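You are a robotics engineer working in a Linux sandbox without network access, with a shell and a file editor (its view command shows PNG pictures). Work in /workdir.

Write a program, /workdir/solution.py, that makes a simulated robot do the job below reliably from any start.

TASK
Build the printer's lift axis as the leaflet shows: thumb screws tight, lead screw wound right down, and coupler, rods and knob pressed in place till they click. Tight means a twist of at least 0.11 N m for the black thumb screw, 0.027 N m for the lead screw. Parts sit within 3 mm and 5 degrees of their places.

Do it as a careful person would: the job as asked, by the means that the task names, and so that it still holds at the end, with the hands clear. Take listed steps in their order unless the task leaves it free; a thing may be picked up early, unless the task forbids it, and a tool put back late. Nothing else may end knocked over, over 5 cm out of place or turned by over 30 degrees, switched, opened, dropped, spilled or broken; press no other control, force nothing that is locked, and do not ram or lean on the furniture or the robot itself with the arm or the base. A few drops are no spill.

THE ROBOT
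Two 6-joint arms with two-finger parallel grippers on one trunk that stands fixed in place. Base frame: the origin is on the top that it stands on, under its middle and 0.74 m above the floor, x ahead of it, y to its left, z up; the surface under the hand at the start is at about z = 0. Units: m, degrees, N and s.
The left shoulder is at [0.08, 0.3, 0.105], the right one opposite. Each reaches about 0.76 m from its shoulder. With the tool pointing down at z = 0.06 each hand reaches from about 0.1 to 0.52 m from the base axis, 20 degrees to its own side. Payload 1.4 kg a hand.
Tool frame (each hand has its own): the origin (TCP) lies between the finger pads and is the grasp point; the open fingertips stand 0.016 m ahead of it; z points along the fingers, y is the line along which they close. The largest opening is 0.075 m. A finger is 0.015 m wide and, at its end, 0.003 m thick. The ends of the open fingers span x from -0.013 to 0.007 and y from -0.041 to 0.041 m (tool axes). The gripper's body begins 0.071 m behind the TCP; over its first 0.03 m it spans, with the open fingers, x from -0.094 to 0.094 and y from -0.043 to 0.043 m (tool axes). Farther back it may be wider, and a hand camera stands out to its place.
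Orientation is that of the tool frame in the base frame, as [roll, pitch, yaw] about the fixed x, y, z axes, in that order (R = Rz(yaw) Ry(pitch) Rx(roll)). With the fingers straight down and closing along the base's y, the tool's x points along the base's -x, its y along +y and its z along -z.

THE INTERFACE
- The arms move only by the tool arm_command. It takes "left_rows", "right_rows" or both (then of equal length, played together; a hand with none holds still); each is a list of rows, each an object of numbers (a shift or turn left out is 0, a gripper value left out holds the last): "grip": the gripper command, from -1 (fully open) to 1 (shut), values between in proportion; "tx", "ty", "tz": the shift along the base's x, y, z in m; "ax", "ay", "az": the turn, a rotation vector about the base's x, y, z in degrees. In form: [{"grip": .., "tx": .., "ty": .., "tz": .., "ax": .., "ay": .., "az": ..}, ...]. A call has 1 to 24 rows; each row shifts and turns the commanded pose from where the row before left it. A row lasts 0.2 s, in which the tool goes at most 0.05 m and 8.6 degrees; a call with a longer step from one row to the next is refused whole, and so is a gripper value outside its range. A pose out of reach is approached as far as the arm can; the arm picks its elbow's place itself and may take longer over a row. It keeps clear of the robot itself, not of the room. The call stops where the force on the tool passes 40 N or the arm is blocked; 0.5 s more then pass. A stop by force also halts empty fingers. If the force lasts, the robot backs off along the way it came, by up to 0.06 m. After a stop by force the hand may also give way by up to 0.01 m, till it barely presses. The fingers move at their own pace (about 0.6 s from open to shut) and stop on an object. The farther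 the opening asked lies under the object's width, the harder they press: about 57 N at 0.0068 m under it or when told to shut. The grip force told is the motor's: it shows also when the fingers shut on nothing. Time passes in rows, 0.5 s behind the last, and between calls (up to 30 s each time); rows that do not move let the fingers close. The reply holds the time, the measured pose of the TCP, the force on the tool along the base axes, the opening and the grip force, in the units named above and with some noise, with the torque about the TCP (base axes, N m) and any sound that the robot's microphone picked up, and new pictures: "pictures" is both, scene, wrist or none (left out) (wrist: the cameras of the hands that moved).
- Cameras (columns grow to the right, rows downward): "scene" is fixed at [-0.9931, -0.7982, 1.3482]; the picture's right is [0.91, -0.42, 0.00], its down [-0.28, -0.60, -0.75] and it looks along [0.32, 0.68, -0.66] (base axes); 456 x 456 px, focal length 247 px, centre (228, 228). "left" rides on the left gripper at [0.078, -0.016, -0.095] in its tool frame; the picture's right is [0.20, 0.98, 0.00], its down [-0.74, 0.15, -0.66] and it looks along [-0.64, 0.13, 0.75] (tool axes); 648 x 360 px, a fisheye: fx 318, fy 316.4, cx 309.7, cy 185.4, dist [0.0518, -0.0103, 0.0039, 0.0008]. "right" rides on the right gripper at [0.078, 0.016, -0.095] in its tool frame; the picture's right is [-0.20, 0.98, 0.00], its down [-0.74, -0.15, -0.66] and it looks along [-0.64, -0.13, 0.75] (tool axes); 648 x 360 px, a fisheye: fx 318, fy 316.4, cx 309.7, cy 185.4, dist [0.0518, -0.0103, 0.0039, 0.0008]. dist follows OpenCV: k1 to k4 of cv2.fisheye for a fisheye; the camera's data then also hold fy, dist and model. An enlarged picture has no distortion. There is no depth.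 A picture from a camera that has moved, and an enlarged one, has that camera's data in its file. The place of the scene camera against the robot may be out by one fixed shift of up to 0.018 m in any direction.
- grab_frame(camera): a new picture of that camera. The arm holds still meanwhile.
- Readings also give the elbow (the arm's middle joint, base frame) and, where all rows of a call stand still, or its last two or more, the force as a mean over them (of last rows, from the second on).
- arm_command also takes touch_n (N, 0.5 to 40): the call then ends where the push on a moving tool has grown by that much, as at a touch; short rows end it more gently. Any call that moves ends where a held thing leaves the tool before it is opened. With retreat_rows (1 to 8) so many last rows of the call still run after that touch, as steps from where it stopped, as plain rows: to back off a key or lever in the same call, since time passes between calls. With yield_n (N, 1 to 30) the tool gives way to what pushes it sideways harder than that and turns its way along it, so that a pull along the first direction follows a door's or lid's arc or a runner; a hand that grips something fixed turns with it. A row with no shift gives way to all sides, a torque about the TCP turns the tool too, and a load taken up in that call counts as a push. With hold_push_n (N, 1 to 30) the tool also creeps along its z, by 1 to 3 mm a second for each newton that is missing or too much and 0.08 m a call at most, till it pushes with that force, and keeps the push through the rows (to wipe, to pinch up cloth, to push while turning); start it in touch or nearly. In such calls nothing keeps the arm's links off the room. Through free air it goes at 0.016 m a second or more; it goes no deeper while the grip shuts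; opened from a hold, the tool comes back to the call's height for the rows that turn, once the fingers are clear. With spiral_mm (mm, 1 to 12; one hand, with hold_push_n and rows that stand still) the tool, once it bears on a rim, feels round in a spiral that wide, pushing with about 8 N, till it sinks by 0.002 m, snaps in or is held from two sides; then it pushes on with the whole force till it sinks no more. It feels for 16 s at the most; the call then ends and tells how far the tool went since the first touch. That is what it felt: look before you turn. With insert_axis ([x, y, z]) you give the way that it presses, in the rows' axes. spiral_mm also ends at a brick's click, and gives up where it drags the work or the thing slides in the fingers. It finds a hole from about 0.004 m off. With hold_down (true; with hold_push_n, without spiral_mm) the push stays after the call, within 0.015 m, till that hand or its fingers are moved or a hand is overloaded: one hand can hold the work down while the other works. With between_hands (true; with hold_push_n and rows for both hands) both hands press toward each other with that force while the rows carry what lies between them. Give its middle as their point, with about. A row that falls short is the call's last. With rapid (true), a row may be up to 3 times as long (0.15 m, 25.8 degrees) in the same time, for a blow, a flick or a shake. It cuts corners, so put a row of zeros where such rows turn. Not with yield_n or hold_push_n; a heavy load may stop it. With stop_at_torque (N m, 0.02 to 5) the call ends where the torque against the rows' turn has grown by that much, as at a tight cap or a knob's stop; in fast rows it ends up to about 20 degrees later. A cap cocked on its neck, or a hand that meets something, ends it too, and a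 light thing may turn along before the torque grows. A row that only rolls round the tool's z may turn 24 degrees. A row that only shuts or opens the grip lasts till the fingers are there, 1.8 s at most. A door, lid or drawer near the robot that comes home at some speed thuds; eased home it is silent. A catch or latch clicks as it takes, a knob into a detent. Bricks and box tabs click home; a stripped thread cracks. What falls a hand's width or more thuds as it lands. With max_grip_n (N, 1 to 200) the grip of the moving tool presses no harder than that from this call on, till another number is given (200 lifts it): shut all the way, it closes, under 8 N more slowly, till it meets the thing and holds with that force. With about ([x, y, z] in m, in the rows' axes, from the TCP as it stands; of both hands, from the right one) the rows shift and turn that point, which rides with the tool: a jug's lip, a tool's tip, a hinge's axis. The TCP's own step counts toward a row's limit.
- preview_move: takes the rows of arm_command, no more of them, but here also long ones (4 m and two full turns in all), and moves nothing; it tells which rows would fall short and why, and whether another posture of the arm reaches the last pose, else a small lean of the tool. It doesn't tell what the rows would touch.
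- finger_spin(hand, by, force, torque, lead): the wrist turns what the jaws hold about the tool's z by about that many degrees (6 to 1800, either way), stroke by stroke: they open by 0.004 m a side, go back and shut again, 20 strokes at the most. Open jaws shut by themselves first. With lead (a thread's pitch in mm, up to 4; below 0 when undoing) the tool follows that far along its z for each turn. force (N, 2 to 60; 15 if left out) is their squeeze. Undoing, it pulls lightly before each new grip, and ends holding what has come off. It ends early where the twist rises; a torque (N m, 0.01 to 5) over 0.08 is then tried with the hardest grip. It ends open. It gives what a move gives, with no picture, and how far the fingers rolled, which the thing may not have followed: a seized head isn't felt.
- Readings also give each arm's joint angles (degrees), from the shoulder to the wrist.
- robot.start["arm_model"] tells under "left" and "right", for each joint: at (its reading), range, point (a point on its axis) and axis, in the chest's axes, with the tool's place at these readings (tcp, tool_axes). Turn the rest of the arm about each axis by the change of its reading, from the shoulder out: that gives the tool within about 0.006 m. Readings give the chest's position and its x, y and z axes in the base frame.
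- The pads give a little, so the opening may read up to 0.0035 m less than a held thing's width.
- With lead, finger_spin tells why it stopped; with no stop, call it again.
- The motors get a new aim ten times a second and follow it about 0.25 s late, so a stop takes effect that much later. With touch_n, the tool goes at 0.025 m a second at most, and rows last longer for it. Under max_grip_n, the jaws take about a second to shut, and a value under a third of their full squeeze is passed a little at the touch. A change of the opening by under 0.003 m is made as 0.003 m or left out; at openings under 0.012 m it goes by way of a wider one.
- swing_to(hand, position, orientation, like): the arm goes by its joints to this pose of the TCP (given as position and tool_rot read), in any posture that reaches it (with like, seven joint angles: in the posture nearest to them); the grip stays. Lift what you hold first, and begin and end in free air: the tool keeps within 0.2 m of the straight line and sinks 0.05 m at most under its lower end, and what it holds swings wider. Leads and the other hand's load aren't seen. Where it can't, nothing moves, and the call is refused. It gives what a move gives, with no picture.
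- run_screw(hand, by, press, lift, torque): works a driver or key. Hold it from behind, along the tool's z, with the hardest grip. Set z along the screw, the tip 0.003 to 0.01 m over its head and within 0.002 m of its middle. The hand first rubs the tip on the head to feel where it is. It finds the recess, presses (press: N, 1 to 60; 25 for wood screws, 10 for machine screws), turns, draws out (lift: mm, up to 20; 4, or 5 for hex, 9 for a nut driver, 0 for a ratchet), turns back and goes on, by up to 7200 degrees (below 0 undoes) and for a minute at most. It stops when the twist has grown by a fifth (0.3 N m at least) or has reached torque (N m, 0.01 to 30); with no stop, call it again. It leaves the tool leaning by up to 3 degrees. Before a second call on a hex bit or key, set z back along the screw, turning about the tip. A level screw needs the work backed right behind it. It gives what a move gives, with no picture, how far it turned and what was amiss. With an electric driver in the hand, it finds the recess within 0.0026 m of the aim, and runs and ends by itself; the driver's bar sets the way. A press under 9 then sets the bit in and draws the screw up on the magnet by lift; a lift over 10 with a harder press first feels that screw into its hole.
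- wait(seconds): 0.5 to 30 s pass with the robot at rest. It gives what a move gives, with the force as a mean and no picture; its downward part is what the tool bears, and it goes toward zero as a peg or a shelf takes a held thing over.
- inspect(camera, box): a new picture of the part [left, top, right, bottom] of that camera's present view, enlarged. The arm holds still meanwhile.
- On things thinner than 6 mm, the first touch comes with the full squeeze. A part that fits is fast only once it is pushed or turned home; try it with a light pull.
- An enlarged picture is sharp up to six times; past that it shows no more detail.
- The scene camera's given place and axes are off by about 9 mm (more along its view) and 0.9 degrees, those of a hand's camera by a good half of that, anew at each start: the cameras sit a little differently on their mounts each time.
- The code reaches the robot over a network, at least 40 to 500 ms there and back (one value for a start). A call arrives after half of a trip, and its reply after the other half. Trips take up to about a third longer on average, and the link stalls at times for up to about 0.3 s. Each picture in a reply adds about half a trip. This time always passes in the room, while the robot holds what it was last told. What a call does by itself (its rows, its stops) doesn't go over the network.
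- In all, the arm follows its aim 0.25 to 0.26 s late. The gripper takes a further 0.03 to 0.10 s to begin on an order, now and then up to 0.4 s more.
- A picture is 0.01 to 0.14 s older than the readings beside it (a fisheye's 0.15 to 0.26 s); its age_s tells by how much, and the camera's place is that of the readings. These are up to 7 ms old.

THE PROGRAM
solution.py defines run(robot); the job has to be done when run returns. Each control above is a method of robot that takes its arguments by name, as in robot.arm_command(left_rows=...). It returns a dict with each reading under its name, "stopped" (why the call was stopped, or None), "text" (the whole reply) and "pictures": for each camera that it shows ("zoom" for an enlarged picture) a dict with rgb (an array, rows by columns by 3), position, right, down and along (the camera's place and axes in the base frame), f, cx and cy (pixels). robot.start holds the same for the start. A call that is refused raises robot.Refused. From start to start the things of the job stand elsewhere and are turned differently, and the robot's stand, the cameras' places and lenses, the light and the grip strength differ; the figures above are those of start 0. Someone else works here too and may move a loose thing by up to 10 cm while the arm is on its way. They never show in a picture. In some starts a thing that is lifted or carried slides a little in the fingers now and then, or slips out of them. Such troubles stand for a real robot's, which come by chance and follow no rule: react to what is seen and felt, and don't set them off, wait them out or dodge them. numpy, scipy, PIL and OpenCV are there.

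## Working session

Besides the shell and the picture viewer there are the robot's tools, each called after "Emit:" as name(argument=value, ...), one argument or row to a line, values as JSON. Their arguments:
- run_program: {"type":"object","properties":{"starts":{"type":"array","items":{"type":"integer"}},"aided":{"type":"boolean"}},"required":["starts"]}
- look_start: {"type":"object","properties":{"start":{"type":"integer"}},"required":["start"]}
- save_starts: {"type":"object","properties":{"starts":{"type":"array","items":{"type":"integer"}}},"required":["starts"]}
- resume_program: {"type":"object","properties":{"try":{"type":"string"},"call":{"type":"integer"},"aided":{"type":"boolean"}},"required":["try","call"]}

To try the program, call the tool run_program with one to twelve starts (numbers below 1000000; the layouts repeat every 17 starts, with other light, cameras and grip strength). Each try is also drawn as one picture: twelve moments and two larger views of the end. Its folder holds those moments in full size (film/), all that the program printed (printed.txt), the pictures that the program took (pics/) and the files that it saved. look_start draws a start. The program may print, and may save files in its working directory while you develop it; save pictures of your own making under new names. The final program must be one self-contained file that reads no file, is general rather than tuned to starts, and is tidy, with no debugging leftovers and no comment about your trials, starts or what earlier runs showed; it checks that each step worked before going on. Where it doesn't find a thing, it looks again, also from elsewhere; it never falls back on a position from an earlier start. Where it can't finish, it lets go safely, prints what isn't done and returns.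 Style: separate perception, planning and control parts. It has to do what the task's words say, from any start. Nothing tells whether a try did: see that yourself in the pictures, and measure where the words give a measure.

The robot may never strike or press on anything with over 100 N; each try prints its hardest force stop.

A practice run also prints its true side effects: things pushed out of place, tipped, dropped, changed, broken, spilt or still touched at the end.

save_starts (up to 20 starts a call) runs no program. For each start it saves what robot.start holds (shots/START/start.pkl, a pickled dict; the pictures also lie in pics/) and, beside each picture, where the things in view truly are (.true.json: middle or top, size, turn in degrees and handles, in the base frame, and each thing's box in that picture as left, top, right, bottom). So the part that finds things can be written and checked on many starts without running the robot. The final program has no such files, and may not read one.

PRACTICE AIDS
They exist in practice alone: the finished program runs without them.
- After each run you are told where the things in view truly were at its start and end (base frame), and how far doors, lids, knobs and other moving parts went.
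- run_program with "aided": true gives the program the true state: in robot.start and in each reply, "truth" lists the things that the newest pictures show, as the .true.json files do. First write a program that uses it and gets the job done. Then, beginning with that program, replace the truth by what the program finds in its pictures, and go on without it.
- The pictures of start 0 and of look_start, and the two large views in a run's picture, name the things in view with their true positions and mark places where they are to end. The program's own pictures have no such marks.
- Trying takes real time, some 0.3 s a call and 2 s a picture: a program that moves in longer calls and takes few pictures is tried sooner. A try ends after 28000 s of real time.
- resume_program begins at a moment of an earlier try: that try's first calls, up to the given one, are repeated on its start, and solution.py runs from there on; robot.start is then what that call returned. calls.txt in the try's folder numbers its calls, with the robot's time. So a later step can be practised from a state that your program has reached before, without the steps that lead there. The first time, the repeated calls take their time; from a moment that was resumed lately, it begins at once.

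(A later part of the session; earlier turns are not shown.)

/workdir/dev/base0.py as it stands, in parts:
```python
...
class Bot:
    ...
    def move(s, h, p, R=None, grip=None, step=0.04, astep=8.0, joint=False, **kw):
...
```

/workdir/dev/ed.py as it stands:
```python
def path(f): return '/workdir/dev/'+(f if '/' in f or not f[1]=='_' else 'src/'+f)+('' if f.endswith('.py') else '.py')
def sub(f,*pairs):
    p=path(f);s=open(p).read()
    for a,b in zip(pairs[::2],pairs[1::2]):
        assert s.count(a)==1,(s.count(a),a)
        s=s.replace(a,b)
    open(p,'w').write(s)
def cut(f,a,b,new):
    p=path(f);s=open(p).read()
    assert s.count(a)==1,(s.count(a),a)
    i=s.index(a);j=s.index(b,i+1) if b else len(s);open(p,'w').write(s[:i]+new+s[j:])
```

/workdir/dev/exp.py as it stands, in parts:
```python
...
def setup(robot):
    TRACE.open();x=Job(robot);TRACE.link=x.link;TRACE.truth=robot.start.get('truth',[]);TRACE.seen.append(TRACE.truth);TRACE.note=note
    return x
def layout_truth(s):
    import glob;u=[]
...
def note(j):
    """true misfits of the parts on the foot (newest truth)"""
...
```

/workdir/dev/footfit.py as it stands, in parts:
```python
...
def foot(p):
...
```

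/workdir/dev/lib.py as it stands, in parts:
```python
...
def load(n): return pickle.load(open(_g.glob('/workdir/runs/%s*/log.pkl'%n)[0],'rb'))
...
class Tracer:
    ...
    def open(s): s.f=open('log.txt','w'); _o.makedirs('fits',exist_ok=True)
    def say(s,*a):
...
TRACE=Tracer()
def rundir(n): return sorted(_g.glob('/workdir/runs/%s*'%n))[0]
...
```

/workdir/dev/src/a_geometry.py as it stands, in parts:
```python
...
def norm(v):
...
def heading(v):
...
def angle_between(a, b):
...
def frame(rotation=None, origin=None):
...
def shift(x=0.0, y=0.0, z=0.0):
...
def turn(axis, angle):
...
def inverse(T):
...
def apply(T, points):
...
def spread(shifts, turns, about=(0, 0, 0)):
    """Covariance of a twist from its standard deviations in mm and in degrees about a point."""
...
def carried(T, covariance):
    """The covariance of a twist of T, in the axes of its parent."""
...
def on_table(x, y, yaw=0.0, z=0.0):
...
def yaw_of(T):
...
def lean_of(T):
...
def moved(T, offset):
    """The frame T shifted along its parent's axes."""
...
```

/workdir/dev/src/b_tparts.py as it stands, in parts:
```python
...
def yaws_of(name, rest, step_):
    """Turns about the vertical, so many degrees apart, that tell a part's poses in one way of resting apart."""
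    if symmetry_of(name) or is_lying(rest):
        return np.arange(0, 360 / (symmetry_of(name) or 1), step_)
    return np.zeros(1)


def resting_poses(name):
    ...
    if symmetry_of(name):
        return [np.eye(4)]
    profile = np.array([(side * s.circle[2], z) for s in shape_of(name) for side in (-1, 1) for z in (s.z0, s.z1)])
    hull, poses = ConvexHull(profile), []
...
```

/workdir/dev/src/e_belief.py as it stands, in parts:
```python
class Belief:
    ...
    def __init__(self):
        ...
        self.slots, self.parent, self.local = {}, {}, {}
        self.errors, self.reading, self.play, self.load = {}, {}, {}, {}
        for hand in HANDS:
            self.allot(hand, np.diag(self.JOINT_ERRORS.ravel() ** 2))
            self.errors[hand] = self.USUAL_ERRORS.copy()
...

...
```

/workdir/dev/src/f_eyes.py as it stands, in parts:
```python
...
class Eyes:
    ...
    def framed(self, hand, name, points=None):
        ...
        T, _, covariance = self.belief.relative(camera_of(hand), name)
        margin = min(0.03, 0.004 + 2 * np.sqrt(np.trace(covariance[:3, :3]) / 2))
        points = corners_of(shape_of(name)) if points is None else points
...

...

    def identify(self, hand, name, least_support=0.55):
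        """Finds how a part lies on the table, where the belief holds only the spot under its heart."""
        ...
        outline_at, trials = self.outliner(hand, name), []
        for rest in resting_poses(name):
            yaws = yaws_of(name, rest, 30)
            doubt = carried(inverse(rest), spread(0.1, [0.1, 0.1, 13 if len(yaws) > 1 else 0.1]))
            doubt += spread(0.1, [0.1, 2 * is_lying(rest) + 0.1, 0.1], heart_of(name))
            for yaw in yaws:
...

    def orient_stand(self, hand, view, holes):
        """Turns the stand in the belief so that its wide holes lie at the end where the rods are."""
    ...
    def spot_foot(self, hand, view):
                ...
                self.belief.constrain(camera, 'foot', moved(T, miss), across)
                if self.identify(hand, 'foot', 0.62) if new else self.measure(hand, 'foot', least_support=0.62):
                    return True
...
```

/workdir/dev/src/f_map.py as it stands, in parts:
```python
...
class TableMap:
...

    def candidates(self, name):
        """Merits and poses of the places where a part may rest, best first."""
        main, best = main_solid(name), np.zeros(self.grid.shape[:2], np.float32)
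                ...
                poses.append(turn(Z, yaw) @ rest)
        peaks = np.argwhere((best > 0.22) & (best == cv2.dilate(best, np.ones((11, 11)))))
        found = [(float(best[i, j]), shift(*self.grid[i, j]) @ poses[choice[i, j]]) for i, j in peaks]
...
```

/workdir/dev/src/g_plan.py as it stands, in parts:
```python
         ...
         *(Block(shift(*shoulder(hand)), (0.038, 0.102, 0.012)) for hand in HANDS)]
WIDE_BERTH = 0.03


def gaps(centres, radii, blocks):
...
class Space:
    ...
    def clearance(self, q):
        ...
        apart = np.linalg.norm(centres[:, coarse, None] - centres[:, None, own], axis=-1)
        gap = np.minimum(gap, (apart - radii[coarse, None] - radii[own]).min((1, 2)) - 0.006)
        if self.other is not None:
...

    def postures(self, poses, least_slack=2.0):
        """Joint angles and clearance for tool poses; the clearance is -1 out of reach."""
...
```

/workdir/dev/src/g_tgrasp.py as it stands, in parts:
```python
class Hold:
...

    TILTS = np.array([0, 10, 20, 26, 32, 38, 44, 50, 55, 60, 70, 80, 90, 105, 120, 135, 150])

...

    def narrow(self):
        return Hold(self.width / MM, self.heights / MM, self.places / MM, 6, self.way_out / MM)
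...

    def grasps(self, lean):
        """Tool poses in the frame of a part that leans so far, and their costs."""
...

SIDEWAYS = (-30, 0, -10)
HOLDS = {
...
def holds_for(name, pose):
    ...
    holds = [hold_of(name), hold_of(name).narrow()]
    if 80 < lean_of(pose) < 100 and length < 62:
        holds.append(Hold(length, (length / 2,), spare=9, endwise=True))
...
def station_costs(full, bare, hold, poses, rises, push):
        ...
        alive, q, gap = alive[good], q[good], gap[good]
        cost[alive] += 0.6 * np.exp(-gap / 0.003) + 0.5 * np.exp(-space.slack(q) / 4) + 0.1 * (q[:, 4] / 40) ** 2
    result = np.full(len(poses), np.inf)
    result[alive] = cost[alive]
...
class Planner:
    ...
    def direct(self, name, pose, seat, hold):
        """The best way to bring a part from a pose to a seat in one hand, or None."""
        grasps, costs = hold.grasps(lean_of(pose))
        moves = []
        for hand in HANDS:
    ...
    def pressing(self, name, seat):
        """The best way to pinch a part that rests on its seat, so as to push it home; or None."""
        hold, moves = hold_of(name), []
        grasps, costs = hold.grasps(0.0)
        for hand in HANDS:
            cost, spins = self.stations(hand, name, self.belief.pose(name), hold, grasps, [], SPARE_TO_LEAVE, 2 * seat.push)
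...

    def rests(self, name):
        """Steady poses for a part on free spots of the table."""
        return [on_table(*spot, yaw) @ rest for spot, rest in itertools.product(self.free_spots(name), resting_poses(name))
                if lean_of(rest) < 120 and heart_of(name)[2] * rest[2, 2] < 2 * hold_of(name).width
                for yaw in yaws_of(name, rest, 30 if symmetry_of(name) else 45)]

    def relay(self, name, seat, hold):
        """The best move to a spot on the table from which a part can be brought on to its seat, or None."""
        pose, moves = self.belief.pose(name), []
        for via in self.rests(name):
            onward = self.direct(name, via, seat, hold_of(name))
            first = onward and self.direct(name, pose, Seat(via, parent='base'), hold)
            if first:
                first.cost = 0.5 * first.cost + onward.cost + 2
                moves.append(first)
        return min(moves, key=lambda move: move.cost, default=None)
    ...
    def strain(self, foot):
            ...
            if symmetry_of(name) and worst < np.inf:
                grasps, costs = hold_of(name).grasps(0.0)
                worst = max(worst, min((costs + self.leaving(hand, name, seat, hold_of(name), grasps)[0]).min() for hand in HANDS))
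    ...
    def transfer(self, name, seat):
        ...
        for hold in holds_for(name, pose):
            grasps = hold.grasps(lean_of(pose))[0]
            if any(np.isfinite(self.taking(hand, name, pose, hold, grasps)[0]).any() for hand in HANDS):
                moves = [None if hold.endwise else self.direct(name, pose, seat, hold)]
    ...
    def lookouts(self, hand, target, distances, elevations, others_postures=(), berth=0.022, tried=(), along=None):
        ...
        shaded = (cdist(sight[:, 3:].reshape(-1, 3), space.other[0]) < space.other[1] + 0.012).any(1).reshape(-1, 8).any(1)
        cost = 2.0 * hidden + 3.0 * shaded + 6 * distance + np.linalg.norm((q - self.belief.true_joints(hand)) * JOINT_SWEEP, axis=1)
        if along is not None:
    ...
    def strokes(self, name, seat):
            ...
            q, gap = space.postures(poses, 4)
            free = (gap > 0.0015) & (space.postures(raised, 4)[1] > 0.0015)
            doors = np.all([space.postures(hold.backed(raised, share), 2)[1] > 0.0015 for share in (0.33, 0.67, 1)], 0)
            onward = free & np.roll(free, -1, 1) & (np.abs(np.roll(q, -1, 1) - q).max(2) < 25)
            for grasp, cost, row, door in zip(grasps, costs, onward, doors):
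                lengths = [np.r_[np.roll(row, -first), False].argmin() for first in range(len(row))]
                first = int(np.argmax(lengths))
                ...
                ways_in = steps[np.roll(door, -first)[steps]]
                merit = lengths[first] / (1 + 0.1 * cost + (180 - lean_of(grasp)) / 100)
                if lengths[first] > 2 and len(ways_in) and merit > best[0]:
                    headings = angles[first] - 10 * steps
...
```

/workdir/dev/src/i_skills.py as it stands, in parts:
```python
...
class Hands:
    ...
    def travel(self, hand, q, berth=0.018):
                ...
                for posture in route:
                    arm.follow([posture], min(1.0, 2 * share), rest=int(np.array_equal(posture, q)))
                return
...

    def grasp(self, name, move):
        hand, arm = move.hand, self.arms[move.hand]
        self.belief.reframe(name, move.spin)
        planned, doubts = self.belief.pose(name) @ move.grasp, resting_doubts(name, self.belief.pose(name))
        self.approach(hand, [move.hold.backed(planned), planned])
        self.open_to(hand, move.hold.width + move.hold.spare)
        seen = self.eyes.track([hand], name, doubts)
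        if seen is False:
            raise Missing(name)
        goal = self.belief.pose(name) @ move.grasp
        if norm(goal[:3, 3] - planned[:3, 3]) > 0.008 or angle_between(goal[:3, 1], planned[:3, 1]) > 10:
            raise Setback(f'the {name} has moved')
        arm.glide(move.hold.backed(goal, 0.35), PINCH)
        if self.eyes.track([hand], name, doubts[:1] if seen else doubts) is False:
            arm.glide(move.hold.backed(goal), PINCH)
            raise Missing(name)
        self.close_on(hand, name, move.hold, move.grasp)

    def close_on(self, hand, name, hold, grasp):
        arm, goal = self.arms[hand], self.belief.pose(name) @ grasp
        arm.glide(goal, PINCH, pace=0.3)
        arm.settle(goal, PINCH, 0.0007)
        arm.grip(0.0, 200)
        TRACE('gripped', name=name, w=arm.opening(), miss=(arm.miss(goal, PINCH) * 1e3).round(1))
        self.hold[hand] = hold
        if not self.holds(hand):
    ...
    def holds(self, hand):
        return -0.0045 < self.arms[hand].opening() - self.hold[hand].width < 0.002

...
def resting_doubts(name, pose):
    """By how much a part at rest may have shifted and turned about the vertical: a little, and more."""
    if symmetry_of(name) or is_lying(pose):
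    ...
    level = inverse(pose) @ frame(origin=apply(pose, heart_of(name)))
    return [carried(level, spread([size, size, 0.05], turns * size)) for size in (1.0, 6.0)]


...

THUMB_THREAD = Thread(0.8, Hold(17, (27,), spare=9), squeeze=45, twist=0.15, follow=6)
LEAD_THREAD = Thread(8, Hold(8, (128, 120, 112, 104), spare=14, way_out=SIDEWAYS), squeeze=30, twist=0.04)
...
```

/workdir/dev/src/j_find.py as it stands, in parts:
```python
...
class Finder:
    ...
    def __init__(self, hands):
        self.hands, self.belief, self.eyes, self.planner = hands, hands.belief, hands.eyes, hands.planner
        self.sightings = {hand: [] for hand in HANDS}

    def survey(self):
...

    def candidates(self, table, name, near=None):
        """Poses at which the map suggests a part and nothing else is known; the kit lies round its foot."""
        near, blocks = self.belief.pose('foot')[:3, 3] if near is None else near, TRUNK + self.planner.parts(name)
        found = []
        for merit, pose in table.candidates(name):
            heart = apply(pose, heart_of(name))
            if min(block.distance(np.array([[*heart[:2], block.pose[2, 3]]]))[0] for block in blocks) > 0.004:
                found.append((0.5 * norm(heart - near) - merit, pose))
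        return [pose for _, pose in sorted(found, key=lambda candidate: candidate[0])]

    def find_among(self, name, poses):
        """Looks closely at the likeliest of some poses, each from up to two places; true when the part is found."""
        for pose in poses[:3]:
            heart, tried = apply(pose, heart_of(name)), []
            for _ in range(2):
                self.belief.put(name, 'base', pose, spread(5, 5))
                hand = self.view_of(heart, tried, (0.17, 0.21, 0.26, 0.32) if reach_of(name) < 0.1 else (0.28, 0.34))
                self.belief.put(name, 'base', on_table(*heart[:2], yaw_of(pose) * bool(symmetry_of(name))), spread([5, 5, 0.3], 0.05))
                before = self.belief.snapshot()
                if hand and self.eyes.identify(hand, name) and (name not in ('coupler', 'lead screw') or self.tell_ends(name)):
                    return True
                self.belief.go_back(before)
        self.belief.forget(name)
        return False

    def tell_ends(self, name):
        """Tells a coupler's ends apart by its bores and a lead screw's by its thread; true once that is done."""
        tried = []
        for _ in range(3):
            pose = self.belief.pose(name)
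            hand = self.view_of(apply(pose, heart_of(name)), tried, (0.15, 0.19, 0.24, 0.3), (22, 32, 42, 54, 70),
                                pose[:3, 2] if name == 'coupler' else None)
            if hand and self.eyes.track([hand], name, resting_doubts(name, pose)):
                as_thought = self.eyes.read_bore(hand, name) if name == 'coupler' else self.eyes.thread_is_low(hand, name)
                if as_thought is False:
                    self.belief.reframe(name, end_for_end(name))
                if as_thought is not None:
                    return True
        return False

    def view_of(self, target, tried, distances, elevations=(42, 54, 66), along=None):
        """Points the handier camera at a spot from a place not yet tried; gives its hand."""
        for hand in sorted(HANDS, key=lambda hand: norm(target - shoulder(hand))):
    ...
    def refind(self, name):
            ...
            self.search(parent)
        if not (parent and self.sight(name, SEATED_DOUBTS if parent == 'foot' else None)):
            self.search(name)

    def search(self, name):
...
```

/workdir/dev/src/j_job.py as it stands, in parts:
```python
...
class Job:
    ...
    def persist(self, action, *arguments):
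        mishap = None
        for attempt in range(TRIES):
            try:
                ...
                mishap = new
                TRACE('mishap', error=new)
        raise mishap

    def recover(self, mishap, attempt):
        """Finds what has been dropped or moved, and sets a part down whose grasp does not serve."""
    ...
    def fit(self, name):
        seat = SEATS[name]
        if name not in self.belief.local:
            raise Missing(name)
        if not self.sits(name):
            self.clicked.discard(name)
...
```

```bash
cd /workdir/dev; cat > t2.py <<'E'
from exp import *
import re
from scipy.optimize import minimize
o=pickle.load(open(rundir('035')+'/prev.pkl','rb'));h='left'
on=np.vstack([finger_balls(0.055),hand_balls(h)]);n=len(on);nf=len(finger_balls(0.055))
D=[]
for q,g,t in o:
    m=re.search(r'short by ([\d.]+) m',t);s=float(m.group(1)) if m else 0
    y=1 if 'every row' in t else 0 if "robot's body" in t and 'no clear posture' in t and s<0.06 else None
    if y is not None and norm((tool_at(h,q)[:3,3]-shoulder(h))[:2])<0.22: D.append((q,y,s))
Q=np.array([d[0] for d in D]);y=np.array([d[1] for d in D]);S=np.array([d[2] for d in D]);F=chain(h,Q);print(len(y),y.mean())
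c,rad=arm_balls(F,on);G=np.linalg.norm(c[:,:n,None]-c[:,None,n:n+7],axis=-1)-rad[:n,None]-rad[n:n+7]
for nm,a in (('fing',G[:,:nf,:3].min((1,2))),('hand',G[:,nf:n-4,:3].min((1,2))),('cam',G[:,n-4:].min((1,2)))):
    print(nm,'refused pct',np.percentile(a[y==0],[50,75,90,100]).round(3),'ok',np.percentile(a[y==1],[0,5,10,25]).round(3))
f,hd,cm=G[:,:nf,:3].min((1,2)),G[:,nf:n-4,:3].min((1,2)),G[:,n-4:].min((1,2))
for a in (0.006,0.012,0.016,0.02,0.024):
  print(a,[(int(((y==0)&(f>a)&(hd>b)&(cm>0.006)).sum()),int(((y==1)&~((f>a)&(hd>b)&(cm>0.006))).sum())) for b in (0.006,0.012,0.016,0.02,0.024,0.03)])
m=(y==0)&(cm>0.006)&(f>0.012)&(hd>0.012)
for i in np.flatnonzero(m): print(Q[i].round(),S[i],round(f[i],3),round(hd[i],3),round(cm[i],3))
E
python3 t2.py
```

```text
300 0.82
fing refused pct [0.003 0.024 0.039 0.132] ok [0.004 0.012 0.017 0.028]
hand refused pct [0.018 0.033 0.048 0.143] ok [0.007 0.023 0.03  0.04 ]
cam refused pct [0.049 0.065 0.079 0.124] ok [-0.005  0.002  0.005  0.014]
0.006 [(14, 34), (11, 38), (10, 40), (10, 43), (8, 46), (8, 58)]
0.012 [(12, 43), (10, 47), (9, 48), (9, 51), (8, 54), (8, 64)]
0.016 [(12, 52), (10, 55), (9, 56), (9, 58), (8, 60), (8, 70)]
0.02 [(11, 65), (9, 66), (8, 66), (8, 67), (8, 67), (8, 75)]
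0.024 [(11, 79), (9, 79), (8, 79), (8, 80), (8, 80), (8, 85)]
[ 76. -27. 146.  59.  17.  71.] 0.009 0.032 0.033 0.046
[ 60.  12. 132.  74. -11. -60.] 0.041 0.028 0.059 0.081
[ 94. -23. 145.  63.   8. -62.] 0.022 0.018 0.023 0.081
[ 86. -23. 143.  61.   3. -36.] 0.032 0.028 0.032 0.034
[ 99. -45. 164.  45.  41. -63.] 0.008 0.04 0.015 0.056
[-84.  18. 115.  71.   1.  -3.] 0.013 0.132 0.143 0.049
[ 77. -17. 137.  70. -15. -90.] 0.007 0.039 0.05 0.11
[ 46.  -9. 141.  65. -10. -37.] 0.034 0.026 0.033 0.019
[106. -16. 138.  68.  25.  85.] 0.027 0.038 0.048 0.066
[115.  -5. 135.  72.  -1. -89.] 0.045 0.046 0.061 0.124
```

```bash
cd /workdir/dev
python3 - <<'E'
from ed import *
sub('b_tparts',
'''    if symmetry_of(name) or is_lying(rest):
        return np.arange(0, 360 / (symmetry_of(name) or 1), step_)
    return np.zeros(1)
''','''    if is_lying(rest):
        return np.arange(0, 360, step_)
    return np.arange(0, 360 / symmetry_of(name), step_) if symmetry_of(name) else np.zeros(1)


TUMBLES = {'motor': [(Y, 90)], 'strap': [(X, 90)], 'carriage': [(X, 90), (Y, 180)], 'top block': [(X, 90), (Y, 180)]}


def laid_down(name, T):
    """A part turned as T is, with its lowest corner on the table and its heart over the origin."""
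    return moved(T, -np.r_[apply(T, heart_of(name))[:2], apply(T, corners_of(shape_of(name)))[:, 2].min()])
''',
'''        return [np.eye(4)]
    profile''','''        return [np.eye(4)] + [laid_down(name, turn(*tumble)) for tumble in TUMBLES.get(name, ())]
    profile''')
cut('g_tgrasp','    TILTS = np.array','    def narrow','''    TILTS = np.array([0, 10, 20, 26, 32, 38, 44, 50, 55, 60, 70, 80, 90, 105, 120, 135, 150, 165])

    def __init__(self, width, heights, places=(0,), spare=13, way_out=(0, 0, -45), endwise=False):
        self.width, self.heights, self.places = width * MM, np.array(heights) * MM, np.array(places) * MM
        self.spare, self.way_out, self.endwise = spare * MM, np.array(way_out) * MM, endwise
        options = list(itertools.product(enumerate(self.heights), self.places, np.union1d(self.TILTS, -self.TILTS),
                                         np.array([0, 2, 3.5, 5]) * MM))
        across = turn(X, 90) if endwise else np.eye(4)
        self.tools = np.array([shift(place, 0, height) @ across @ turn(Y, -tilt) @ DOWN @ shift(*-PINCH - depth * Z)
                               for (_, height), place, tilt, depth in options])
        self.costs = np.array([0.25 * rank + 40 * abs(place) + 300 * depth for (rank, _), place, _, depth in options])
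        self.shallow = np.array([depth > 0 for *_, depth in options])

''')
cut('g_tgrasp','    def grasps(self, lean)','SIDEWAYS =','''    def grasps(self, name, pose=np.eye(4)):
        """Tool poses in a part's frame that come at it from above, and their costs; a fallen part may be pinched less deep."""
        steep = ((pose @ spins_of(name, pose))[:, 2, :3] @ self.tools[:, :3, 2].T).min(0) < -np.cos(np.radians(48))
        chosen = steep & (~self.shallow | (lean_of(pose) > 45))
        return self.tools[chosen], self.costs[chosen]


''')
sub('g_tgrasp',
"    if 80 < lean_of(pose) < 100 and length < 62:","    if 75 < lean_of(pose) < 105 and length < 62:",
"""        grasps, costs = hold.grasps(lean_of(pose))
        moves = []""","""        grasps, costs = hold.grasps(name, pose)
        moves = []""",
"""        hold, moves = hold_of(name), []
        grasps, costs = hold.grasps(0.0)""","""        hold, moves = hold_of(name), []
        grasps, costs = hold.grasps(name)""",
"hold_of(name).grasps(0.0)","hold_of(name).grasps(name)",
"hold.grasps(lean_of(pose))[0]","hold.grasps(name, pose)[0]",
"""        grasps, costs = hold.grasps(0.0)
        angles""","""        grasps, costs = hold.grasps(name)
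        angles""",
"            if any(np.isfinite(self.taking(","            if len(grasps) and any(np.isfinite(self.taking(",
"""        return [on_table(*spot, yaw) @ rest for spot, rest in itertools.product(self.free_spots(name), resting_poses(name))
                if lean_of(rest) < 120 and heart_of(name)[2] * rest[2, 2] < 2 * hold_of(name).width
                for yaw in yaws_of(name, rest, 30 if symmetry_of(name) else 45)]
""","""        rests = [rest for rest in resting_poses(name)
                 if lean_of(rest) < 120 and abs(rest[2, 1]) < 0.5 and heart_of(name)[2] * rest[2, 2] < 2 * hold_of(name).width]
        if name in ('carriage', 'top block') and lean_of(self.belief.pose(name)) > 70:
            rests.append(laid_down(name, turn(Y, 90)))
        return [on_table(*spot, yaw) @ rest for spot, rest in itertools.product(self.free_spots(name), rests)
                for yaw in yaws_of(name, rest, 45 if is_lying(rest) else 30)]
""",
"""            onward = self.direct(name, via, seat, hold_of(name))
            first = onward and self.direct(name, pose, Seat(via, parent='base'), hold)
            if first:
                first.cost = 0.5 * first.cost + onward.cost + 2
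""","""            first = self.direct(name, pose, Seat(via, parent='base'), hold)
            if first:
                onward = self.direct(name, via, seat, hold_of(name))
                first.cost = 0.5 * first.cost + 2 + (onward.cost if onward else 20 + lean_of(via) / 20)
""",
"""        cost[alive] += 0.6 * np.exp(-gap / 0.003) + 0.5 * np.exp(-space.slack(q) / 4) + 0.1 * (q[:, 4] / 40) ** 2
""","""        cost[alive] += 0.6 * np.exp(-gap / 0.003) + 0.5 * np.exp(-space.slack(q) / 4) + 0.1 * (q[:, 4] / 40) ** 2 + space.ill_luck(q)
""",
"""            free = (gap > 0.0015) & (space.postures(raised, 4)[1] > 0.0015)
            doors = np.all([space.postures(hold.backed(raised, share), 2)[1] > 0.0015""","""            free = (gap > 0.0012) & (space.postures(raised, 4)[1] > 0.0012)
            doors = np.all([space.postures(hold.backed(raised, share), 2)[1] > 0.0012""",
"""            for grasp, cost, row, door in zip(grasps, costs, onward, doors):
""","""            for grasp, cost, row, door, postures in zip(grasps, costs, onward, doors, q):
""",
"""                merit = lengths[first] / (1 + 0.1 * cost + (180 - lean_of(grasp)) / 100)
""","""                cost += 5 * space.ill_luck(np.roll(postures, -first, 0)[steps]).max()
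                merit = lengths[first] / (1 + 0.1 * cost + (180 - lean_of(grasp)) / 100)
""",
"cost = 2.0 * hidden + 3.0 * shaded + 6 * distance + np.linalg.norm((q - self.belief.true_joints(hand)) * JOINT_SWEEP, axis=1)",
"""cost = 2.0 * hidden + 3.0 * shaded + 6 * distance + space.ill_luck(q)
        cost += np.linalg.norm((q - self.belief.true_joints(hand)) * JOINT_SWEEP, axis=1)""")
sub('g_plan',
"(apart - radii[coarse, None] - radii[own]).min((1, 2)) - 0.006)","(apart - radii[coarse, None] - radii[own] - OWN_BERTH).min((1, 2)))",
"WIDE_BERTH = 0.03\n","WIDE_BERTH = 0.03\nOWN_BERTH = np.array([14, 14, 14, 6, 6, 6, 6]) * MM\n",
"    def postures(self, poses, least_slack=2.0):",'''    def ill_luck(self, q):
        """A cost for postures like those at which something has just gone wrong."""
        away = np.linalg.norm((q[:, None] - np.reshape(self.belief.unlucky[self.hand], (-1, 6))) * JOINT_SWEEP, axis=-1)
        return 0.8 * np.exp(-(away / 0.07) ** 2).sum(1)

    def postures(self, poses, least_slack=2.0):''')
sub('e_belief',"        self.errors, self.reading, self.play, self.load = {}, {}, {}, {}\n","        self.errors, self.reading, self.play, self.load = {}, {}, {}, {}\n        self.unlucky = {hand: [] for hand in HANDS}\n")
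sub('j_job',"""        mishap = None
        for attempt in range(TRIES):""","""        mishap, self.belief.unlucky = None, {hand: [] for hand in HANDS}
        for attempt in range(TRIES):""",
"""                TRACE('mishap', error=new)
""","""                TRACE('mishap', error=new)
                for hand in HANDS:
                    self.belief.unlucky[hand].append(self.belief.true_joints(hand))
""")
sub('i_skills',"Thread(0.8, Hold(17, (27,), spare=9)","Thread(0.8, Hold(17, (28, 29.5), spare=9)",
"self.hold[hand].width < 0.002","self.hold[hand].width < 0.0012",
"arm.follow([posture], min(1.0, 2 * share), rest","arm.follow([posture], min(0.6 if self.belief.held_by(hand) else 1.0, 2 * share), rest")
E
cat > t1.py <<'E'
from why import *
def ck(run,n):
    x,_=pickle.load(open(rundir(run)+'/%s.ck'%n,'rb'));x.belief.unlucky={h:[] for h in HANDS};return x
x=ck('034_start7','0261');t=time.time();r=x.planner.strokes('screw 1',SEATS['screw 1']);print(r[0],180-lean_of(r[1]),apply(r[1],PINCH),r[2],time.time()-t)
x=ck('034_start16','0118');b=x.belief;P=x.planner
for k in range(4):
    m=P.transfer('motor',SEATS['motor']);T=b.pose('motor')@m.spin@m.grasp;sp=Space(b,m.hand,P.blocks('motor'),0.055)
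    q=b.solve(m.hand,m.hold.backed(T));print(m.cost,m.seat.parent,180-lean_of(m.grasp),q.round(),why(sp,q),why(sp,b.solve(m.hand,T)));b.unlucky[m.hand].append(q)
E
python3 t1.py
```

```text
right 0.0 [0.    0.    0.028] [-180. -190. -200. -210. -220. -230. -240. -250. -260. -270. -280. -290. -300. -310. -320. -330. -340. -350. -360. -370. -380. -390. -400. -410. -420.] 0.13112092018127441
4.512226198524841 base 38.0 [ 82.   3. 131.  82.  12. -17.] [(np.float64(26.7), 'self finger35-arm1'), (np.float64(35.7), 'finger5-trunk2')] [(np.float64(14.6), 'finger37-trunk4'), (np.float64(19.7), 'table')]
5.379603564773886 base 38.0 [ 82.   3. 131.  82.  12. -17.] [(np.float64(26.7), 'self finger35-arm1'), (np.float64(35.7), 'finger5-trunk2')] [(np.float64(14.6), 'finger37-trunk4'), (np.float64(19.7), 'table')]
6.2469809310229305 base 38.0 [ 82.   3. 131.  82.  12. -17.] [(np.float64(26.7), 'self finger35-arm1'), (np.float64(35.7), 'finger5-trunk2')] [(np.float64(14.6), 'finger37-trunk4'), (np.float64(19.7), 'table')]
7.10316670115316 base 44.0 [ 83.  10. 129.  83.  13. -15.] [(np.float64(31.4), 'self finger5-arm1'), (np.float64(37.6), 'finger5-trunk2')] [(np.float64(8.6), 'finger45-trunk4'), (np.float64(15.9), 'table')]
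```

```bash
cd /workdir/dev; python3 - <<'E'
from ed import *
cut('f_eyes','    def identify(self','    def orient_stand','''    def identify(self, hand, name, rests, least_support):
        """Finds in which of some ways a part rests, where the belief holds only the spot under its heart."""
        spot, reach = self.belief.relative(camera_of(hand), name)[0], reach_of(name) + 0.008
        tallest = max(apply(rest, corners_of(shape_of(name)))[:, 2].max() for rest in rests)
        view = self.close(hand, apply(spot, np.array(list(itertools.product((-1, 1), (-1, 1), (0, 1)))) * [reach, reach, tallest]))
        if view is None:
            return False
        outline_at, trials = self.outliner(hand, name), []
        for rest in rests:
            yaws = yaws_of(name, rest, 30)
            doubt = carried(inverse(rest), spread(0.1, [0.1, 0.1, 13 if len(yaws) > 1 else 0.1]))
            doubt += spread(0.1, [0.1, 2 * is_lying(rest) + 0.1, 0.1], heart_of(name))
            for yaw in yaws:
                fit = self.trial(hand, name, view, outline_at, turn(Z, yaw) @ rest, doubt)
                turned = yaw_of(inverse(spot) @ fit.pose @ inverse(rest)) if len(yaws) > 1 else 0.0
                trials.append((fit.merit() - 0.06 * (lean_of(rest) > 150), turn(Z, turned) @ rest, doubt / 3))
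        trials.sort(key=lambda trial: -trial[0])
        if 0.2 < trials[0][0] < 0.65 and len(rests) > 1:
            trials += self.leaning_trials(hand, name, view, outline_at, [change for _, change, _ in trials[:5]])
        TRACE('identify', name=name, merits=sorted([(round(t[0], 2), round(lean_of(t[1])), round(yaw_of(t[1]))) for t in trials])[::-1][:4])
        _, change, doubt = max(trials, key=lambda trial: trial[0])
        self.belief.reframe(name, change)
        self.belief.loosen(name, doubt)
        return self.measure(hand, name, view=view, least_support=least_support)

    def leaning_trials(self, hand, name, view, outline_at, changes):
        """Fits of a part that may be propped up on something, near these ways of resting."""
        spot, heart, trials = self.belief.relative(camera_of(hand), name)[0], shift(*heart_of(name)), []
        for change, tip in itertools.product(changes, ((X, 14), (X, -14), (Y, 14), (Y, -14))):
            guess = shift(z=0.004) @ change @ heart @ frame(change[:3, :3].T @ turn(*tip)[:3, :3] @ change[:3, :3]) @ inverse(heart)
            fit = self.trial(hand, name, view, outline_at, guess, spread(3, 8, heart_of(name)))
            if fit.merit() > 0.62:
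                trials.append((fit.merit() - 0.12, inverse(spot) @ fit.pose, spread(2, 3, heart_of(name))))
        return trials

''')
sub('f_eyes',"self.identify(hand, 'foot', 0.62)","self.identify(hand, 'foot', [np.eye(4)], 0.62)")
sub('f_map','''    def candidates(self, name):
        """Merits and poses of the places where a part may rest, best first."""''','''    def candidates(self, name, rests):
        """Merits and poses of the places where a part may rest in one of some ways, best first."""''',
"""        for rest in resting_poses(name):
            low, high = np.sort(apply(rest, np.outer([broad[0].z0, broad[-1].z1], Z))[:, 2])
            height = (low + high) / 2 if is_lying(rest) else max(high - 0.005, (low + high) / 2)
""","""        for rest in rests:
            low, high = np.sort(apply(rest, np.outer([broad[0].z0, broad[-1].z1], Z))[:, 2])
            top = apply(rest, corners_of([main]))[:, 2].max() if symmetry_of(name) else 0.0 if is_lying(rest) else high
            height = max(top - 0.005, high - 0.005, (low + high) / 2)
""")
sub('j_find',"""        self.sightings = {hand: [] for hand in HANDS}
""","""        self.sightings, self.disturbed = {hand: [] for hand in HANDS}, set()
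""",
"""    def candidates(self, table, name, near=None):
        \"\"\"Poses at which the map suggests a part and nothing else is known; the kit lies round its foot.\"\"\"
        near, blocks = self.belief.pose('foot')[:3, 3] if near is None else near, TRUNK + self.planner.parts(name)
        found = []
        for merit, pose in table.candidates(name):
            heart = apply(pose, heart_of(name))
            if min(block.distance(np.array([[*heart[:2], block.pose[2, 3]]]))[0] for block in blocks) > 0.004:
                found.append((0.5 * norm(heart - near) - merit, pose))
""","""    def rests(self, name):
        \"\"\"The ways a part may lie: one with flat sides lies as it was laid out till it has gone missing.\"\"\"
        return resting_poses(name)[:1 if symmetry_of(name) and name not in self.disturbed else None]

    def candidates(self, table, name, near=None):
        \"\"\"Poses at which the map suggests a part and nothing else is known; parts lie near their kit's foot or stand.\"\"\"
        racked = name in RACKED and 'stand' in self.belief.local
        if near is None:
            near = (self.belief.pose('stand') @ RACKED[name] if racked else self.belief.pose('foot'))[:3, 3]
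        blocks, found = TRUNK + self.planner.parts(name), []
        for merit, pose in table.candidates(name, self.rests(name)):
            heart = apply(pose, heart_of(name))
            if min(block.distance(np.array([[*heart[:2], block.pose[2, 3]]]))[0] for block in blocks) > 0.004:
                found.append(((1.5 if racked else 0.5) * norm(heart - near) - merit, pose))
""",
"""                self.belief.put(name, 'base', on_table(*heart[:2], yaw_of(pose) * bool(symmetry_of(name))), spread([5, 5, 0.3], 0.05))
                before = self.belief.snapshot()
                if hand and self.eyes.identify(hand, name) and (name not in ('coupler', 'lead screw') or self.tell_ends(name)):
                    return True
""","""                yaw = yaw_of(pose) if symmetry_of(name) and lean_of(pose) < 1 else 0.0
                self.belief.put(name, 'base', on_table(*heart[:2], yaw), spread([5, 5, 0.3], 0.05))
                before = self.belief.snapshot()
                seen = hand and self.eyes.identify(hand, name, self.rests(name), 0.72 if kind_of(name) == 'screw' else 0.55)
                if seen and (name not in ('coupler', 'lead screw') or self.tell_ends(name)):
                    return True
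""",
"""        if not (parent and self.sight(name, SEATED_DOUBTS if parent == 'foot' else None)):
            self.search(name)
""","""        fell = parent == 'base' and apply(self.belief.pose(name), corners_of(shape_of(name)))[:, 2].min() > 0.008
        if not parent or fell or not self.sight(name, SEATED_DOUBTS if parent == 'foot' else None):
            self.search(name)
""",
"""        if name not in self.belief.local:
            return self.scour(name, None, 0.065)
""","""        self.disturbed.add(name)
        if name not in self.belief.local:
            return self.scour(name, None, 0.065)
""")
E
cat >> exp.py <<'E'
def ck(run,n=None):
    f=rundir(run)+'/%s.ck'%n if n else sorted(__import__('glob').glob(rundir(run)+'/*.ck'))[-1]
    x,_=pickle.load(open(f,'rb'));return patch(x)
def patch(x):
    if not hasattr(x.belief,'unlucky'): x.belief.unlucky={h:[] for h in HANDS}
    if not hasattr(x.finder,'disturbed'): x.finder.disturbed=set()
    return x
E
sed -i "s/    return x\ndef guarded/XX/" exp.py; python3 - <<'E'
import sys; sys.path.insert(0,'/workdir/dev')
from ed import *
sub('./exp',"TRACE.truth=robot.start.get('truth',[])\n    return x\ndef guarded","TRACE.truth=robot.start.get('truth',[])\n    return patch(x)\ndef guarded")
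E
cat > t1.py <<'E'
from why import *
for run,n in (('034_start0','0180'),('034_start6','0117'),('034_start7','0119'),('034_start16','0118')):
    x=ck(run,n);L=load(run);b=x.belief
    tr=[t['centre'] for t in layout_truth(int(run[9:])) if 'thumb' in t['name']]
    for s in ('screw 1','screw 2'): b.forget(s)
    T=TableMap(b,L['shots'][:16],known=['foot']);m={tuple(p[:2,3].round(3)):v for v,p in T.candidates('screw',resting_poses('screw'))}
    print(run,tr,[(apply(p,heart_of('screw'))[:2].round(3).tolist(),round(m[tuple(p[:2,3].round(3))],2)) for p in x.finder.candidates(T,'screw 1')[:5]])
E
python3 t1.py
```

```text
034_start0 [[0.379, -0.193, 0.009], [0.36, -0.27, 0.009]] [([0.35, -0.265], 0.88), ([0.368, -0.19], 0.68), ([0.105, -0.283], 0.23), ([0.28, 0.425], 0.85), ([0.468, -0.453], 0.23)]
034_start6 [[0.517, -0.298, 0.009], [0.424, -0.344, 0.009]] [([0.413, -0.345], 0.81), ([0.533, -0.26], 0.41), ([0.385, 0.372], 0.87), ([0.378, -0.485], 0.24), ([0.303, -0.485], 0.27)]
034_start7 [[0.383, -0.291, 0.009], [0.489, -0.371, 0.009]] [([0.493, -0.378], 0.88), ([0.38, -0.285], 0.43), ([0.325, -0.54], 0.29), ([0.438, -0.548], 0.28), ([0.383, 0.317], 0.86)]
034_start16 [[0.455, -0.169, 0.009], [0.446, -0.259, 0.009]] [([0.45, -0.25], 0.83), ([0.448, -0.163], 0.62), ([0.418, -0.395], 0.32), ([0.378, -0.4], 0.31), ([0.378, 0.472], 0.88)]
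```

```bash
cd /workdir/dev; python3 - <<'E'
from ed import *
cut('j_find','    def find_among','    def tell_ends','''    def find_among(self, name, poses):
        """Looks closely at the likeliest of some poses, each from up to two places; true when the part is found."""
        for pose in poses[:3]:
            heart, tried = apply(pose, heart_of(name)), []
            for _ in range(2):
                self.belief.put(name, 'base', pose, spread(5, 5))
                hand = self.view_of(heart, tried, (0.17, 0.21, 0.26, 0.32) if reach_of(name) < 0.1 else (0.28, 0.34))
                if hand and (self.recognise(hand, name, pose) or self.glance(hand, name, heart)):
                    return True
        self.belief.forget(name)
        return False

    def recognise(self, hand, name, pose):
        """Makes sure of a part that is thought to lie at about this pose in a camera's view."""
        yaw = yaw_of(pose) if symmetry_of(name) and lean_of(pose) < 1 else 0.0
        self.belief.put(name, 'base', on_table(*apply(pose, heart_of(name))[:2], yaw), spread([5, 5, 0.3], 0.05))
        before = self.belief.snapshot()
        if self.eyes.identify(hand, name, self.rests(name), 0.72 if kind_of(name) == 'screw' else 0.55):
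            if name not in ('coupler', 'lead screw') or self.tell_ends(name):
                return True
        else:
            self.belief.go_back(before)
        self.belief.forget(name)
        return False

    def glance(self, hand, name, near):
        """Looks round a spot for a part that has rolled or been pushed away from it."""
        table = TableMap(self.belief, [self.eyes.shot(hand)], known=self.belief.parts())
        poses = [pose for pose in self.candidates(table, name, near, 0.4) if 0.008 < norm(apply(pose, heart_of(name)) - near) < 0.2]
        return any(self.recognise(hand, name, pose) for pose in poses[:2])

''')
sub('j_find',"def candidates(self, table, name, near=None):","def candidates(self, table, name, near=None, least_merit=0.22):",
"table.candidates(name, self.rests(name)):","table.candidates(name, self.rests(name), least_merit):")
sub('f_map',"def candidates(self, name, rests):","def candidates(self, name, rests, least_merit):","(best > 0.22)","(best > least_merit)")
cut('i_skills','    def grasp(self, name, move):','    def close_on','''    def grasp(self, name, move):
        hand, arm, hold, spin = move.hand, self.arms[move.hand], move.hold, move.spin
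        for _ in range(4):
            self.belief.reframe(name, spin)
            planned, doubts = self.belief.pose(name) @ move.grasp, resting_doubts(name, self.belief.pose(name))
            self.approach(hand, [hold.backed(planned), planned])
            self.open_to(hand, hold.width + hold.spare)
            seen = self.eyes.track([hand], name, doubts)
            if seen is False:
                raise Missing(name)
            goal = self.belief.pose(name) @ move.grasp
            if norm(goal[:3, 3] - planned[:3, 3]) < 0.008 and angle_between(goal[:3, 1], planned[:3, 1]) < 10:
                break
            (cost,), (spin,) = self.planner.taking(hand, name, self.belief.pose(name), hold, move.grasp[None])
            if cost == np.inf:
                raise Setback(f'the {name} has moved')
        else:
            raise Setback(f'the {name} does not lie still')
        arm.glide(hold.backed(goal, 0.35), PINCH)
        if self.eyes.track([hand], name, doubts[:2] if is_lying(self.belief.pose(name)) or not seen else doubts[:1]) is False:
            arm.glide(hold.backed(goal), PINCH)
            raise Missing(name)
        self.close_on(hand, name, hold, move.grasp)

''')
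sub('i_skills','''    """By how much a part at rest may have shifted and turned about the vertical: a little, and more."""''','''    """By how much a part at rest may have shifted and turned about the vertical: a little, more, and more yet if it can roll."""''',
"""    return [carried(level, spread([size, size, 0.05], turns * size)) for size in (1.0, 6.0)]
""","""    doubts = [carried(level, spread([size, size, 0.05], turns * size)) for size in (1.0, 6.0)]
    if is_lying(pose) and not symmetry_of(name):
        doubts.append(carried(level @ turn(Z, heading(pose[:3, 2])), spread([6, 18, 0.05], turns * 14)))
    return doubts
""")
sub('f_eyes',"margin = min(0.03, 0.004 +","margin = min(0.04, 0.004 +")
E
cat > ../solution.py <<'E'
import sys; sys.path.insert(0,'/workdir/dev')
from exp import *
@guarded
def run(robot):
    x=setup(robot);x.run();TRACE.say('END',note(x))
E
```

```text
(no output)
```

Emit:
run_program(
  starts=[3,6,7,16],
  aided=true,
)

```text
start 3: the program ran to its end; ended at 2218 s after 1403 calls; force stops 0; side effects: none; picture: runs/036_start3/film.png
truly, at the start (base frame, m): axis foot middle [0.283, -0.061, 0.023], turned -80.0 degrees; lift motor middle [0.391, 0.055, 0.03], turned -92.0 degrees; motor strap middle [0.255, 0.181, 0.004], turned -116.0 degrees; stop sleeve middle [0.231, -0.181, 0.03], turned -173.0 degrees; stop sleeve middle [0.191, 0.071, 0.03], turned -48.0 degrees; brass bushing middle [0.386, -0.072, 0.012], turned 156.0 degrees; lift carriage middle [0.284, -0.264, 0.01], turned -143.0 degrees; top block middle [0.067, -0.129, 0.009], turned -137.0 degrees; black thumb screw middle [0.412, -0.262, 0.026], turned 90.0 degrees; guide rod middle [0.412, -0.136, 0.09], turned 90.0 degrees;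 black thumb screw middle [0.406, -0.354, 0.009], turned -76.0 degrees; guide rod middle [0.412, -0.178, 0.09], turned 90.0 degrees; shaft coupler middle [0.268, 0.073, 0.01], turned 39.0 degrees; lead screw middle [0.412, -0.22, 0.073], turned 90.0 degrees; jog knob middle [0.318, 0.083, 0.009], turned 126.0 degrees; filament drive wheel middle [0.38, 0.372, 0.009], turned 90.0 degrees
truly, at the end (base frame, m): axis foot middle [0.283, -0.061, 0.023], turned -80.0 degrees; lift motor middle [0.284, -0.062, 0.038], turned -170.0 degrees; motor strap middle [0.283, -0.062, 0.05], turned 100.0 degrees; stop sleeve middle [0.276, -0.02, 0.058], turned 107.0 degrees; brass bushing middle [0.29, -0.103, 0.101], turned 105.0 degrees; stop sleeve middle [0.291, -0.103, 0.058], turned 141.0 degrees; brass bushing middle [0.276, -0.02, 0.101], turned 155.0 degrees; lift carriage middle [0.283, -0.061, 0.098], turned -80.0 degrees; top block middle [0.283, -0.061, 0.175], turned 100.0 degrees; guide rod middle [0.276, -0.02, 0.093], turned 99.0 degrees; black thumb screw middle [0.314, -0.056, 0.053], turned -174.0 degrees; guide rod middle [0.291, -0.103, 0.093], turned 115.0 degrees; lead screw middle [0.283, -0.061, 0.138], turned 115.0 degrees; jog knob middle [0.283, -0.061, 0.202], turned 170.0 degrees; ring gear middle [0.264, 0.476, 0.015], turned -82.0 degrees; output carrier middle [0.247, 0.385, 0.018], turned -105.0 degrees
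The lift axis is built.

start 6: the program ran to its end; ended at 417 s after 293 calls; force stops 0; side effects: none; picture: runs/036_start6/film.png
truly, at the start (base frame, m): axis foot middle [0.184, -0.09, 0.023], turned -54.0 degrees; lift motor middle [0.296, 0.273, 0.03], turned 99.0 degrees; motor strap middle [0.245, 0.173, 0.004], turned -118.0 degrees; brass bushing middle [0.336, 0.169, 0.012], turned 111.0 degrees; stop sleeve middle [0.406, 0.104, 0.03], turned -149.0 degrees; lift carriage middle [0.279, -0.312, 0.01], turned -80.0 degrees; top block middle [0.333, -0.078, 0.009], turned 45.0 degrees; black thumb screw middle [0.517, -0.298, 0.009], turned 153.0 degrees; guide rod middle [0.412, -0.136, 0.09], turned 90.0 degrees; black thumb screw middle [0.424, -0.344, 0.009], turned 10.0 degrees; guide rod middle [0.412, -0.178, 0.09], turned 90.0 degrees; shaft coupler middle [0.303, 0.078, 0.01], turned -147.0 degrees; lead screw middle [0.412, -0.22, 0.073], turned 90.0 degrees; jog knob middle [0.413, 0.221, 0.009], turned 113.0 degrees; filament drive wheel middle [0.38, 0.372, 0.009], turned 90.0 degrees; output bearing middle [0.317, 0.372, 0.004], turned 90.0 degrees
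truly, at the end (base frame, m): axis foot middle [0.184, -0.09, 0.023], turned -54.0 degrees; lift motor middle [0.184, -0.09, 0.038], turned -54.0 degrees; motor strap middle [0.184, -0.09, 0.05], turned -54.0 degrees; stop sleeve middle [0.168, 0.119, 0.03], turned 20.0 degrees; brass bushing middle [0.336, 0.169, 0.012], turned 111.0 degrees; stop sleeve middle [0.406, 0.104, 0.03], turned -149.0 degrees; lift carriage middle [0.279, -0.312, 0.01], turned -80.0 degrees; top block middle [0.333, -0.078, 0.009], turned 45.0 degrees; black thumb screw middle [0.591, -0.152, 0.008], turned 153.0 degrees; guide rod middle [0.412, -0.178, 0.09], turned 90.0 degrees; lead screw middle [0.412, -0.22, 0.073], turned 90.0 degrees; jog knob middle [0.413, 0.221, 0.009], turned 113.0 degrees; ring gear middle [0.264, 0.476, 0.015], turned -82.0 degrees; output bearing middle [0.317, 0.372, 0.004], turned 90.0 degrees; gearbox cover middle [0.374, 0.459, 0.007], turned -100.0 degrees; filament drive wheel middle [0.38, 0.372, 0.009], turned 90.0 degrees
Stopped, as the screw 2 is not where it was. Not done: fit the screw 2, run screw 1 in, tighten screw 2, tighten screw 1, fit the coupler, fit the rod 1, fit the rod 2, fit the sleeve 1, fit the sleeve 2, fit the carriage, fit the bushing 1, fit the bushing 2, fit the lead screw, wind the lead screw down, fit the top block, fit the knob

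start 7: the program ran to its end; ended at 2151 s after 1334 calls; force stops 0; side effects: none; picture: runs/036_start7/film.png
truly, at the start (base frame, m): axis foot middle [0.175, -0.089, 0.023], turned -66.0 degrees; lift motor middle [0.435, -0.056, 0.03], turned 20.0 degrees; motor strap middle [0.376, 0.054, 0.004], turned -66.0 degrees; stop sleeve middle [0.303, 0.121, 0.03], turned -1.0 degrees; brass bushing middle [0.263, 0.204, 0.012], turned -53.0 degrees; lift carriage middle [0.25, -0.268, 0.01], turned 167.0 degrees; top block middle [0.321, -0.128, 0.009], turned 97.0 degrees; black thumb screw middle [0.383, -0.291, 0.009], turned -85.0 degrees; guide rod middle [0.412, -0.186, 0.09], turned 90.0 degrees; black thumb screw middle [0.489, -0.371, 0.009], turned 136.0 degrees; guide rod middle [0.412, -0.225, 0.09], turned 90.0 degrees; lead screw middle [0.412, -0.273, 0.073], turned 91.0 degrees; jog knob middle [0.259, 0.068, 0.009], turned -60.0 degrees; filament drive wheel middle [0.38, 0.322, 0.009], turned 90.0 degrees; output bearing middle [0.317, 0.322, 0.004], turned 90.0 degrees; gearbox cover middle [0.374, 0.409, 0.007], turned -100.0 degrees
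truly, at the end (base frame, m): axis foot middle [0.178, -0.089, 0.023], turned -63.0 degrees; motor strap middle [0.178, -0.089, 0.05], turned -63.0 degrees; brass bushing middle [0.263, 0.204, 0.012], turned -53.0 degrees; stop sleeve middle [0.309, 0.001, 0.03], turned -74.0 degrees; lift carriage middle [0.25, -0.268, 0.01], turned 167.0 degrees; top block middle [0.321, -0.128, 0.009], turned 97.0 degrees; guide rod middle [0.159, -0.052, 0.093], turned 117.0 degrees; shaft coupler middle [0.177, -0.089, 0.069], turned -48.0 degrees; lead screw middle [0.415, -0.27, 0.073], turned 100.0 degrees; ring gear middle [0.264, 0.426, 0.015], turned -82.0 degrees; output bearing middle [0.317, 0.322, 0.004], turned 90.0 degrees; gearbox cover middle [0.374, 0.409, 0.007], turned -100.0 degrees; filament drive wheel middle [0.38, 0.322, 0.009], turned 90.0 degrees; planet carrier middle [0.247, 0.665, 0.014], turned -70.0 degrees; leaflet middle [0.591, 0.55, 0.133], turned -90.0 degrees
Stopped, as the sleeve 1 sticks above its place. Not done: fit the sleeve 1, fit the sleeve 2, fit the carriage, fit the bushing 1, fit the bushing 2, fit the lead screw, wind the lead screw down, fit the top block, fit the knob

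start 16: the program ran to its end; ended at 247 s after 153 calls; force stops 0; side effects: none; picture: runs/036_start16/film.png
truly, at the start (base frame, m): axis foot middle [0.219, 0.089, 0.023], turned -162.0 degrees; motor strap middle [0.352, 0.25, 0.004], turned -70.0 degrees; stop sleeve middle [0.327, -0.09, 0.03], turned -162.0 degrees; brass bushing middle [0.385, 0.102, 0.012], turned -127.0 degrees; stop sleeve middle [0.301, 0.378, 0.03], turned -69.0 degrees; brass bushing middle [0.407, 0.184, 0.012], turned -72.0 degrees; lift carriage middle [0.323, -0.183, 0.01], turned -24.0 degrees; top block middle [0.205, -0.094, 0.009], turned 109.0 degrees; black thumb screw middle [0.455, -0.169, 0.009], turned -60.0 degrees; guide rod middle [0.412, -0.036, 0.09], turned 90.0 degrees; black thumb screw middle [0.446, -0.259, 0.009], turned -146.0 degrees; guide rod middle [0.412, -0.078, 0.09], turned 90.0 degrees; shaft coupler middle [0.279, 0.23, 0.01], turned 37.0 degrees; lead screw middle [0.412, -0.12, 0.073], turned 90.0 degrees; jog knob middle [0.456, 0.167, 0.009], turned -62.0 degrees; filament drive wheel middle [0.38, 0.472, 0.009], turned 90.0 degrees
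truly, at the end (base frame, m): axis foot middle [0.219, 0.089, 0.023], turned -162.0 degrees; lift motor middle [0.15, 0.344, 0.03], turned 102.0 degrees; motor strap middle [0.352, 0.25, 0.004], turned -70.0 degrees; stop sleeve middle [0.301, 0.378, 0.03], turned -69.0 degrees; brass bushing middle [0.407, 0.184, 0.012], turned -72.0 degrees; lift carriage middle [0.323, -0.183, 0.01], turned -24.0 degrees; top block middle [0.205, -0.094, 0.009], turned 109.0 degrees; black thumb screw middle [0.455, -0.169, 0.009], turned -60.0 degrees; black thumb screw middle [0.446, -0.259, 0.009], turned -146.0 degrees; lead screw middle [0.412, -0.12, 0.073], turned 90.0 degrees; jog knob middle [0.456, 0.167, 0.009], turned -62.0 degrees; output carrier middle [0.247, 0.485, 0.018], turned -105.0 degrees; ring gear middle [0.264, 0.576, 0.015], turned -82.0 degrees; filament drive wheel middle [0.38, 0.472, 0.009], turned 90.0 degrees; gearbox cover middle [0.374, 0.559, 0.007], turned -100.0 degrees; planet carrier middle [0.247, 0.815, 0.014], turned -70.0 degrees
Stopped, as the left arm stopped: a pose was out of reach. Not done: fit the motor, fit the strap, fit the screw 1, fit the screw 2, run screw 1 in, tighten screw 2, tighten screw 1, fit the coupler, fit the rod 1, fit the rod 2, fit the sleeve 1, fit the sleeve 2, fit the carriage, fit the bushing 1, fit the bushing 2, fit the lead screw, wind the lead screw down, fit the top block, fit the knob
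```

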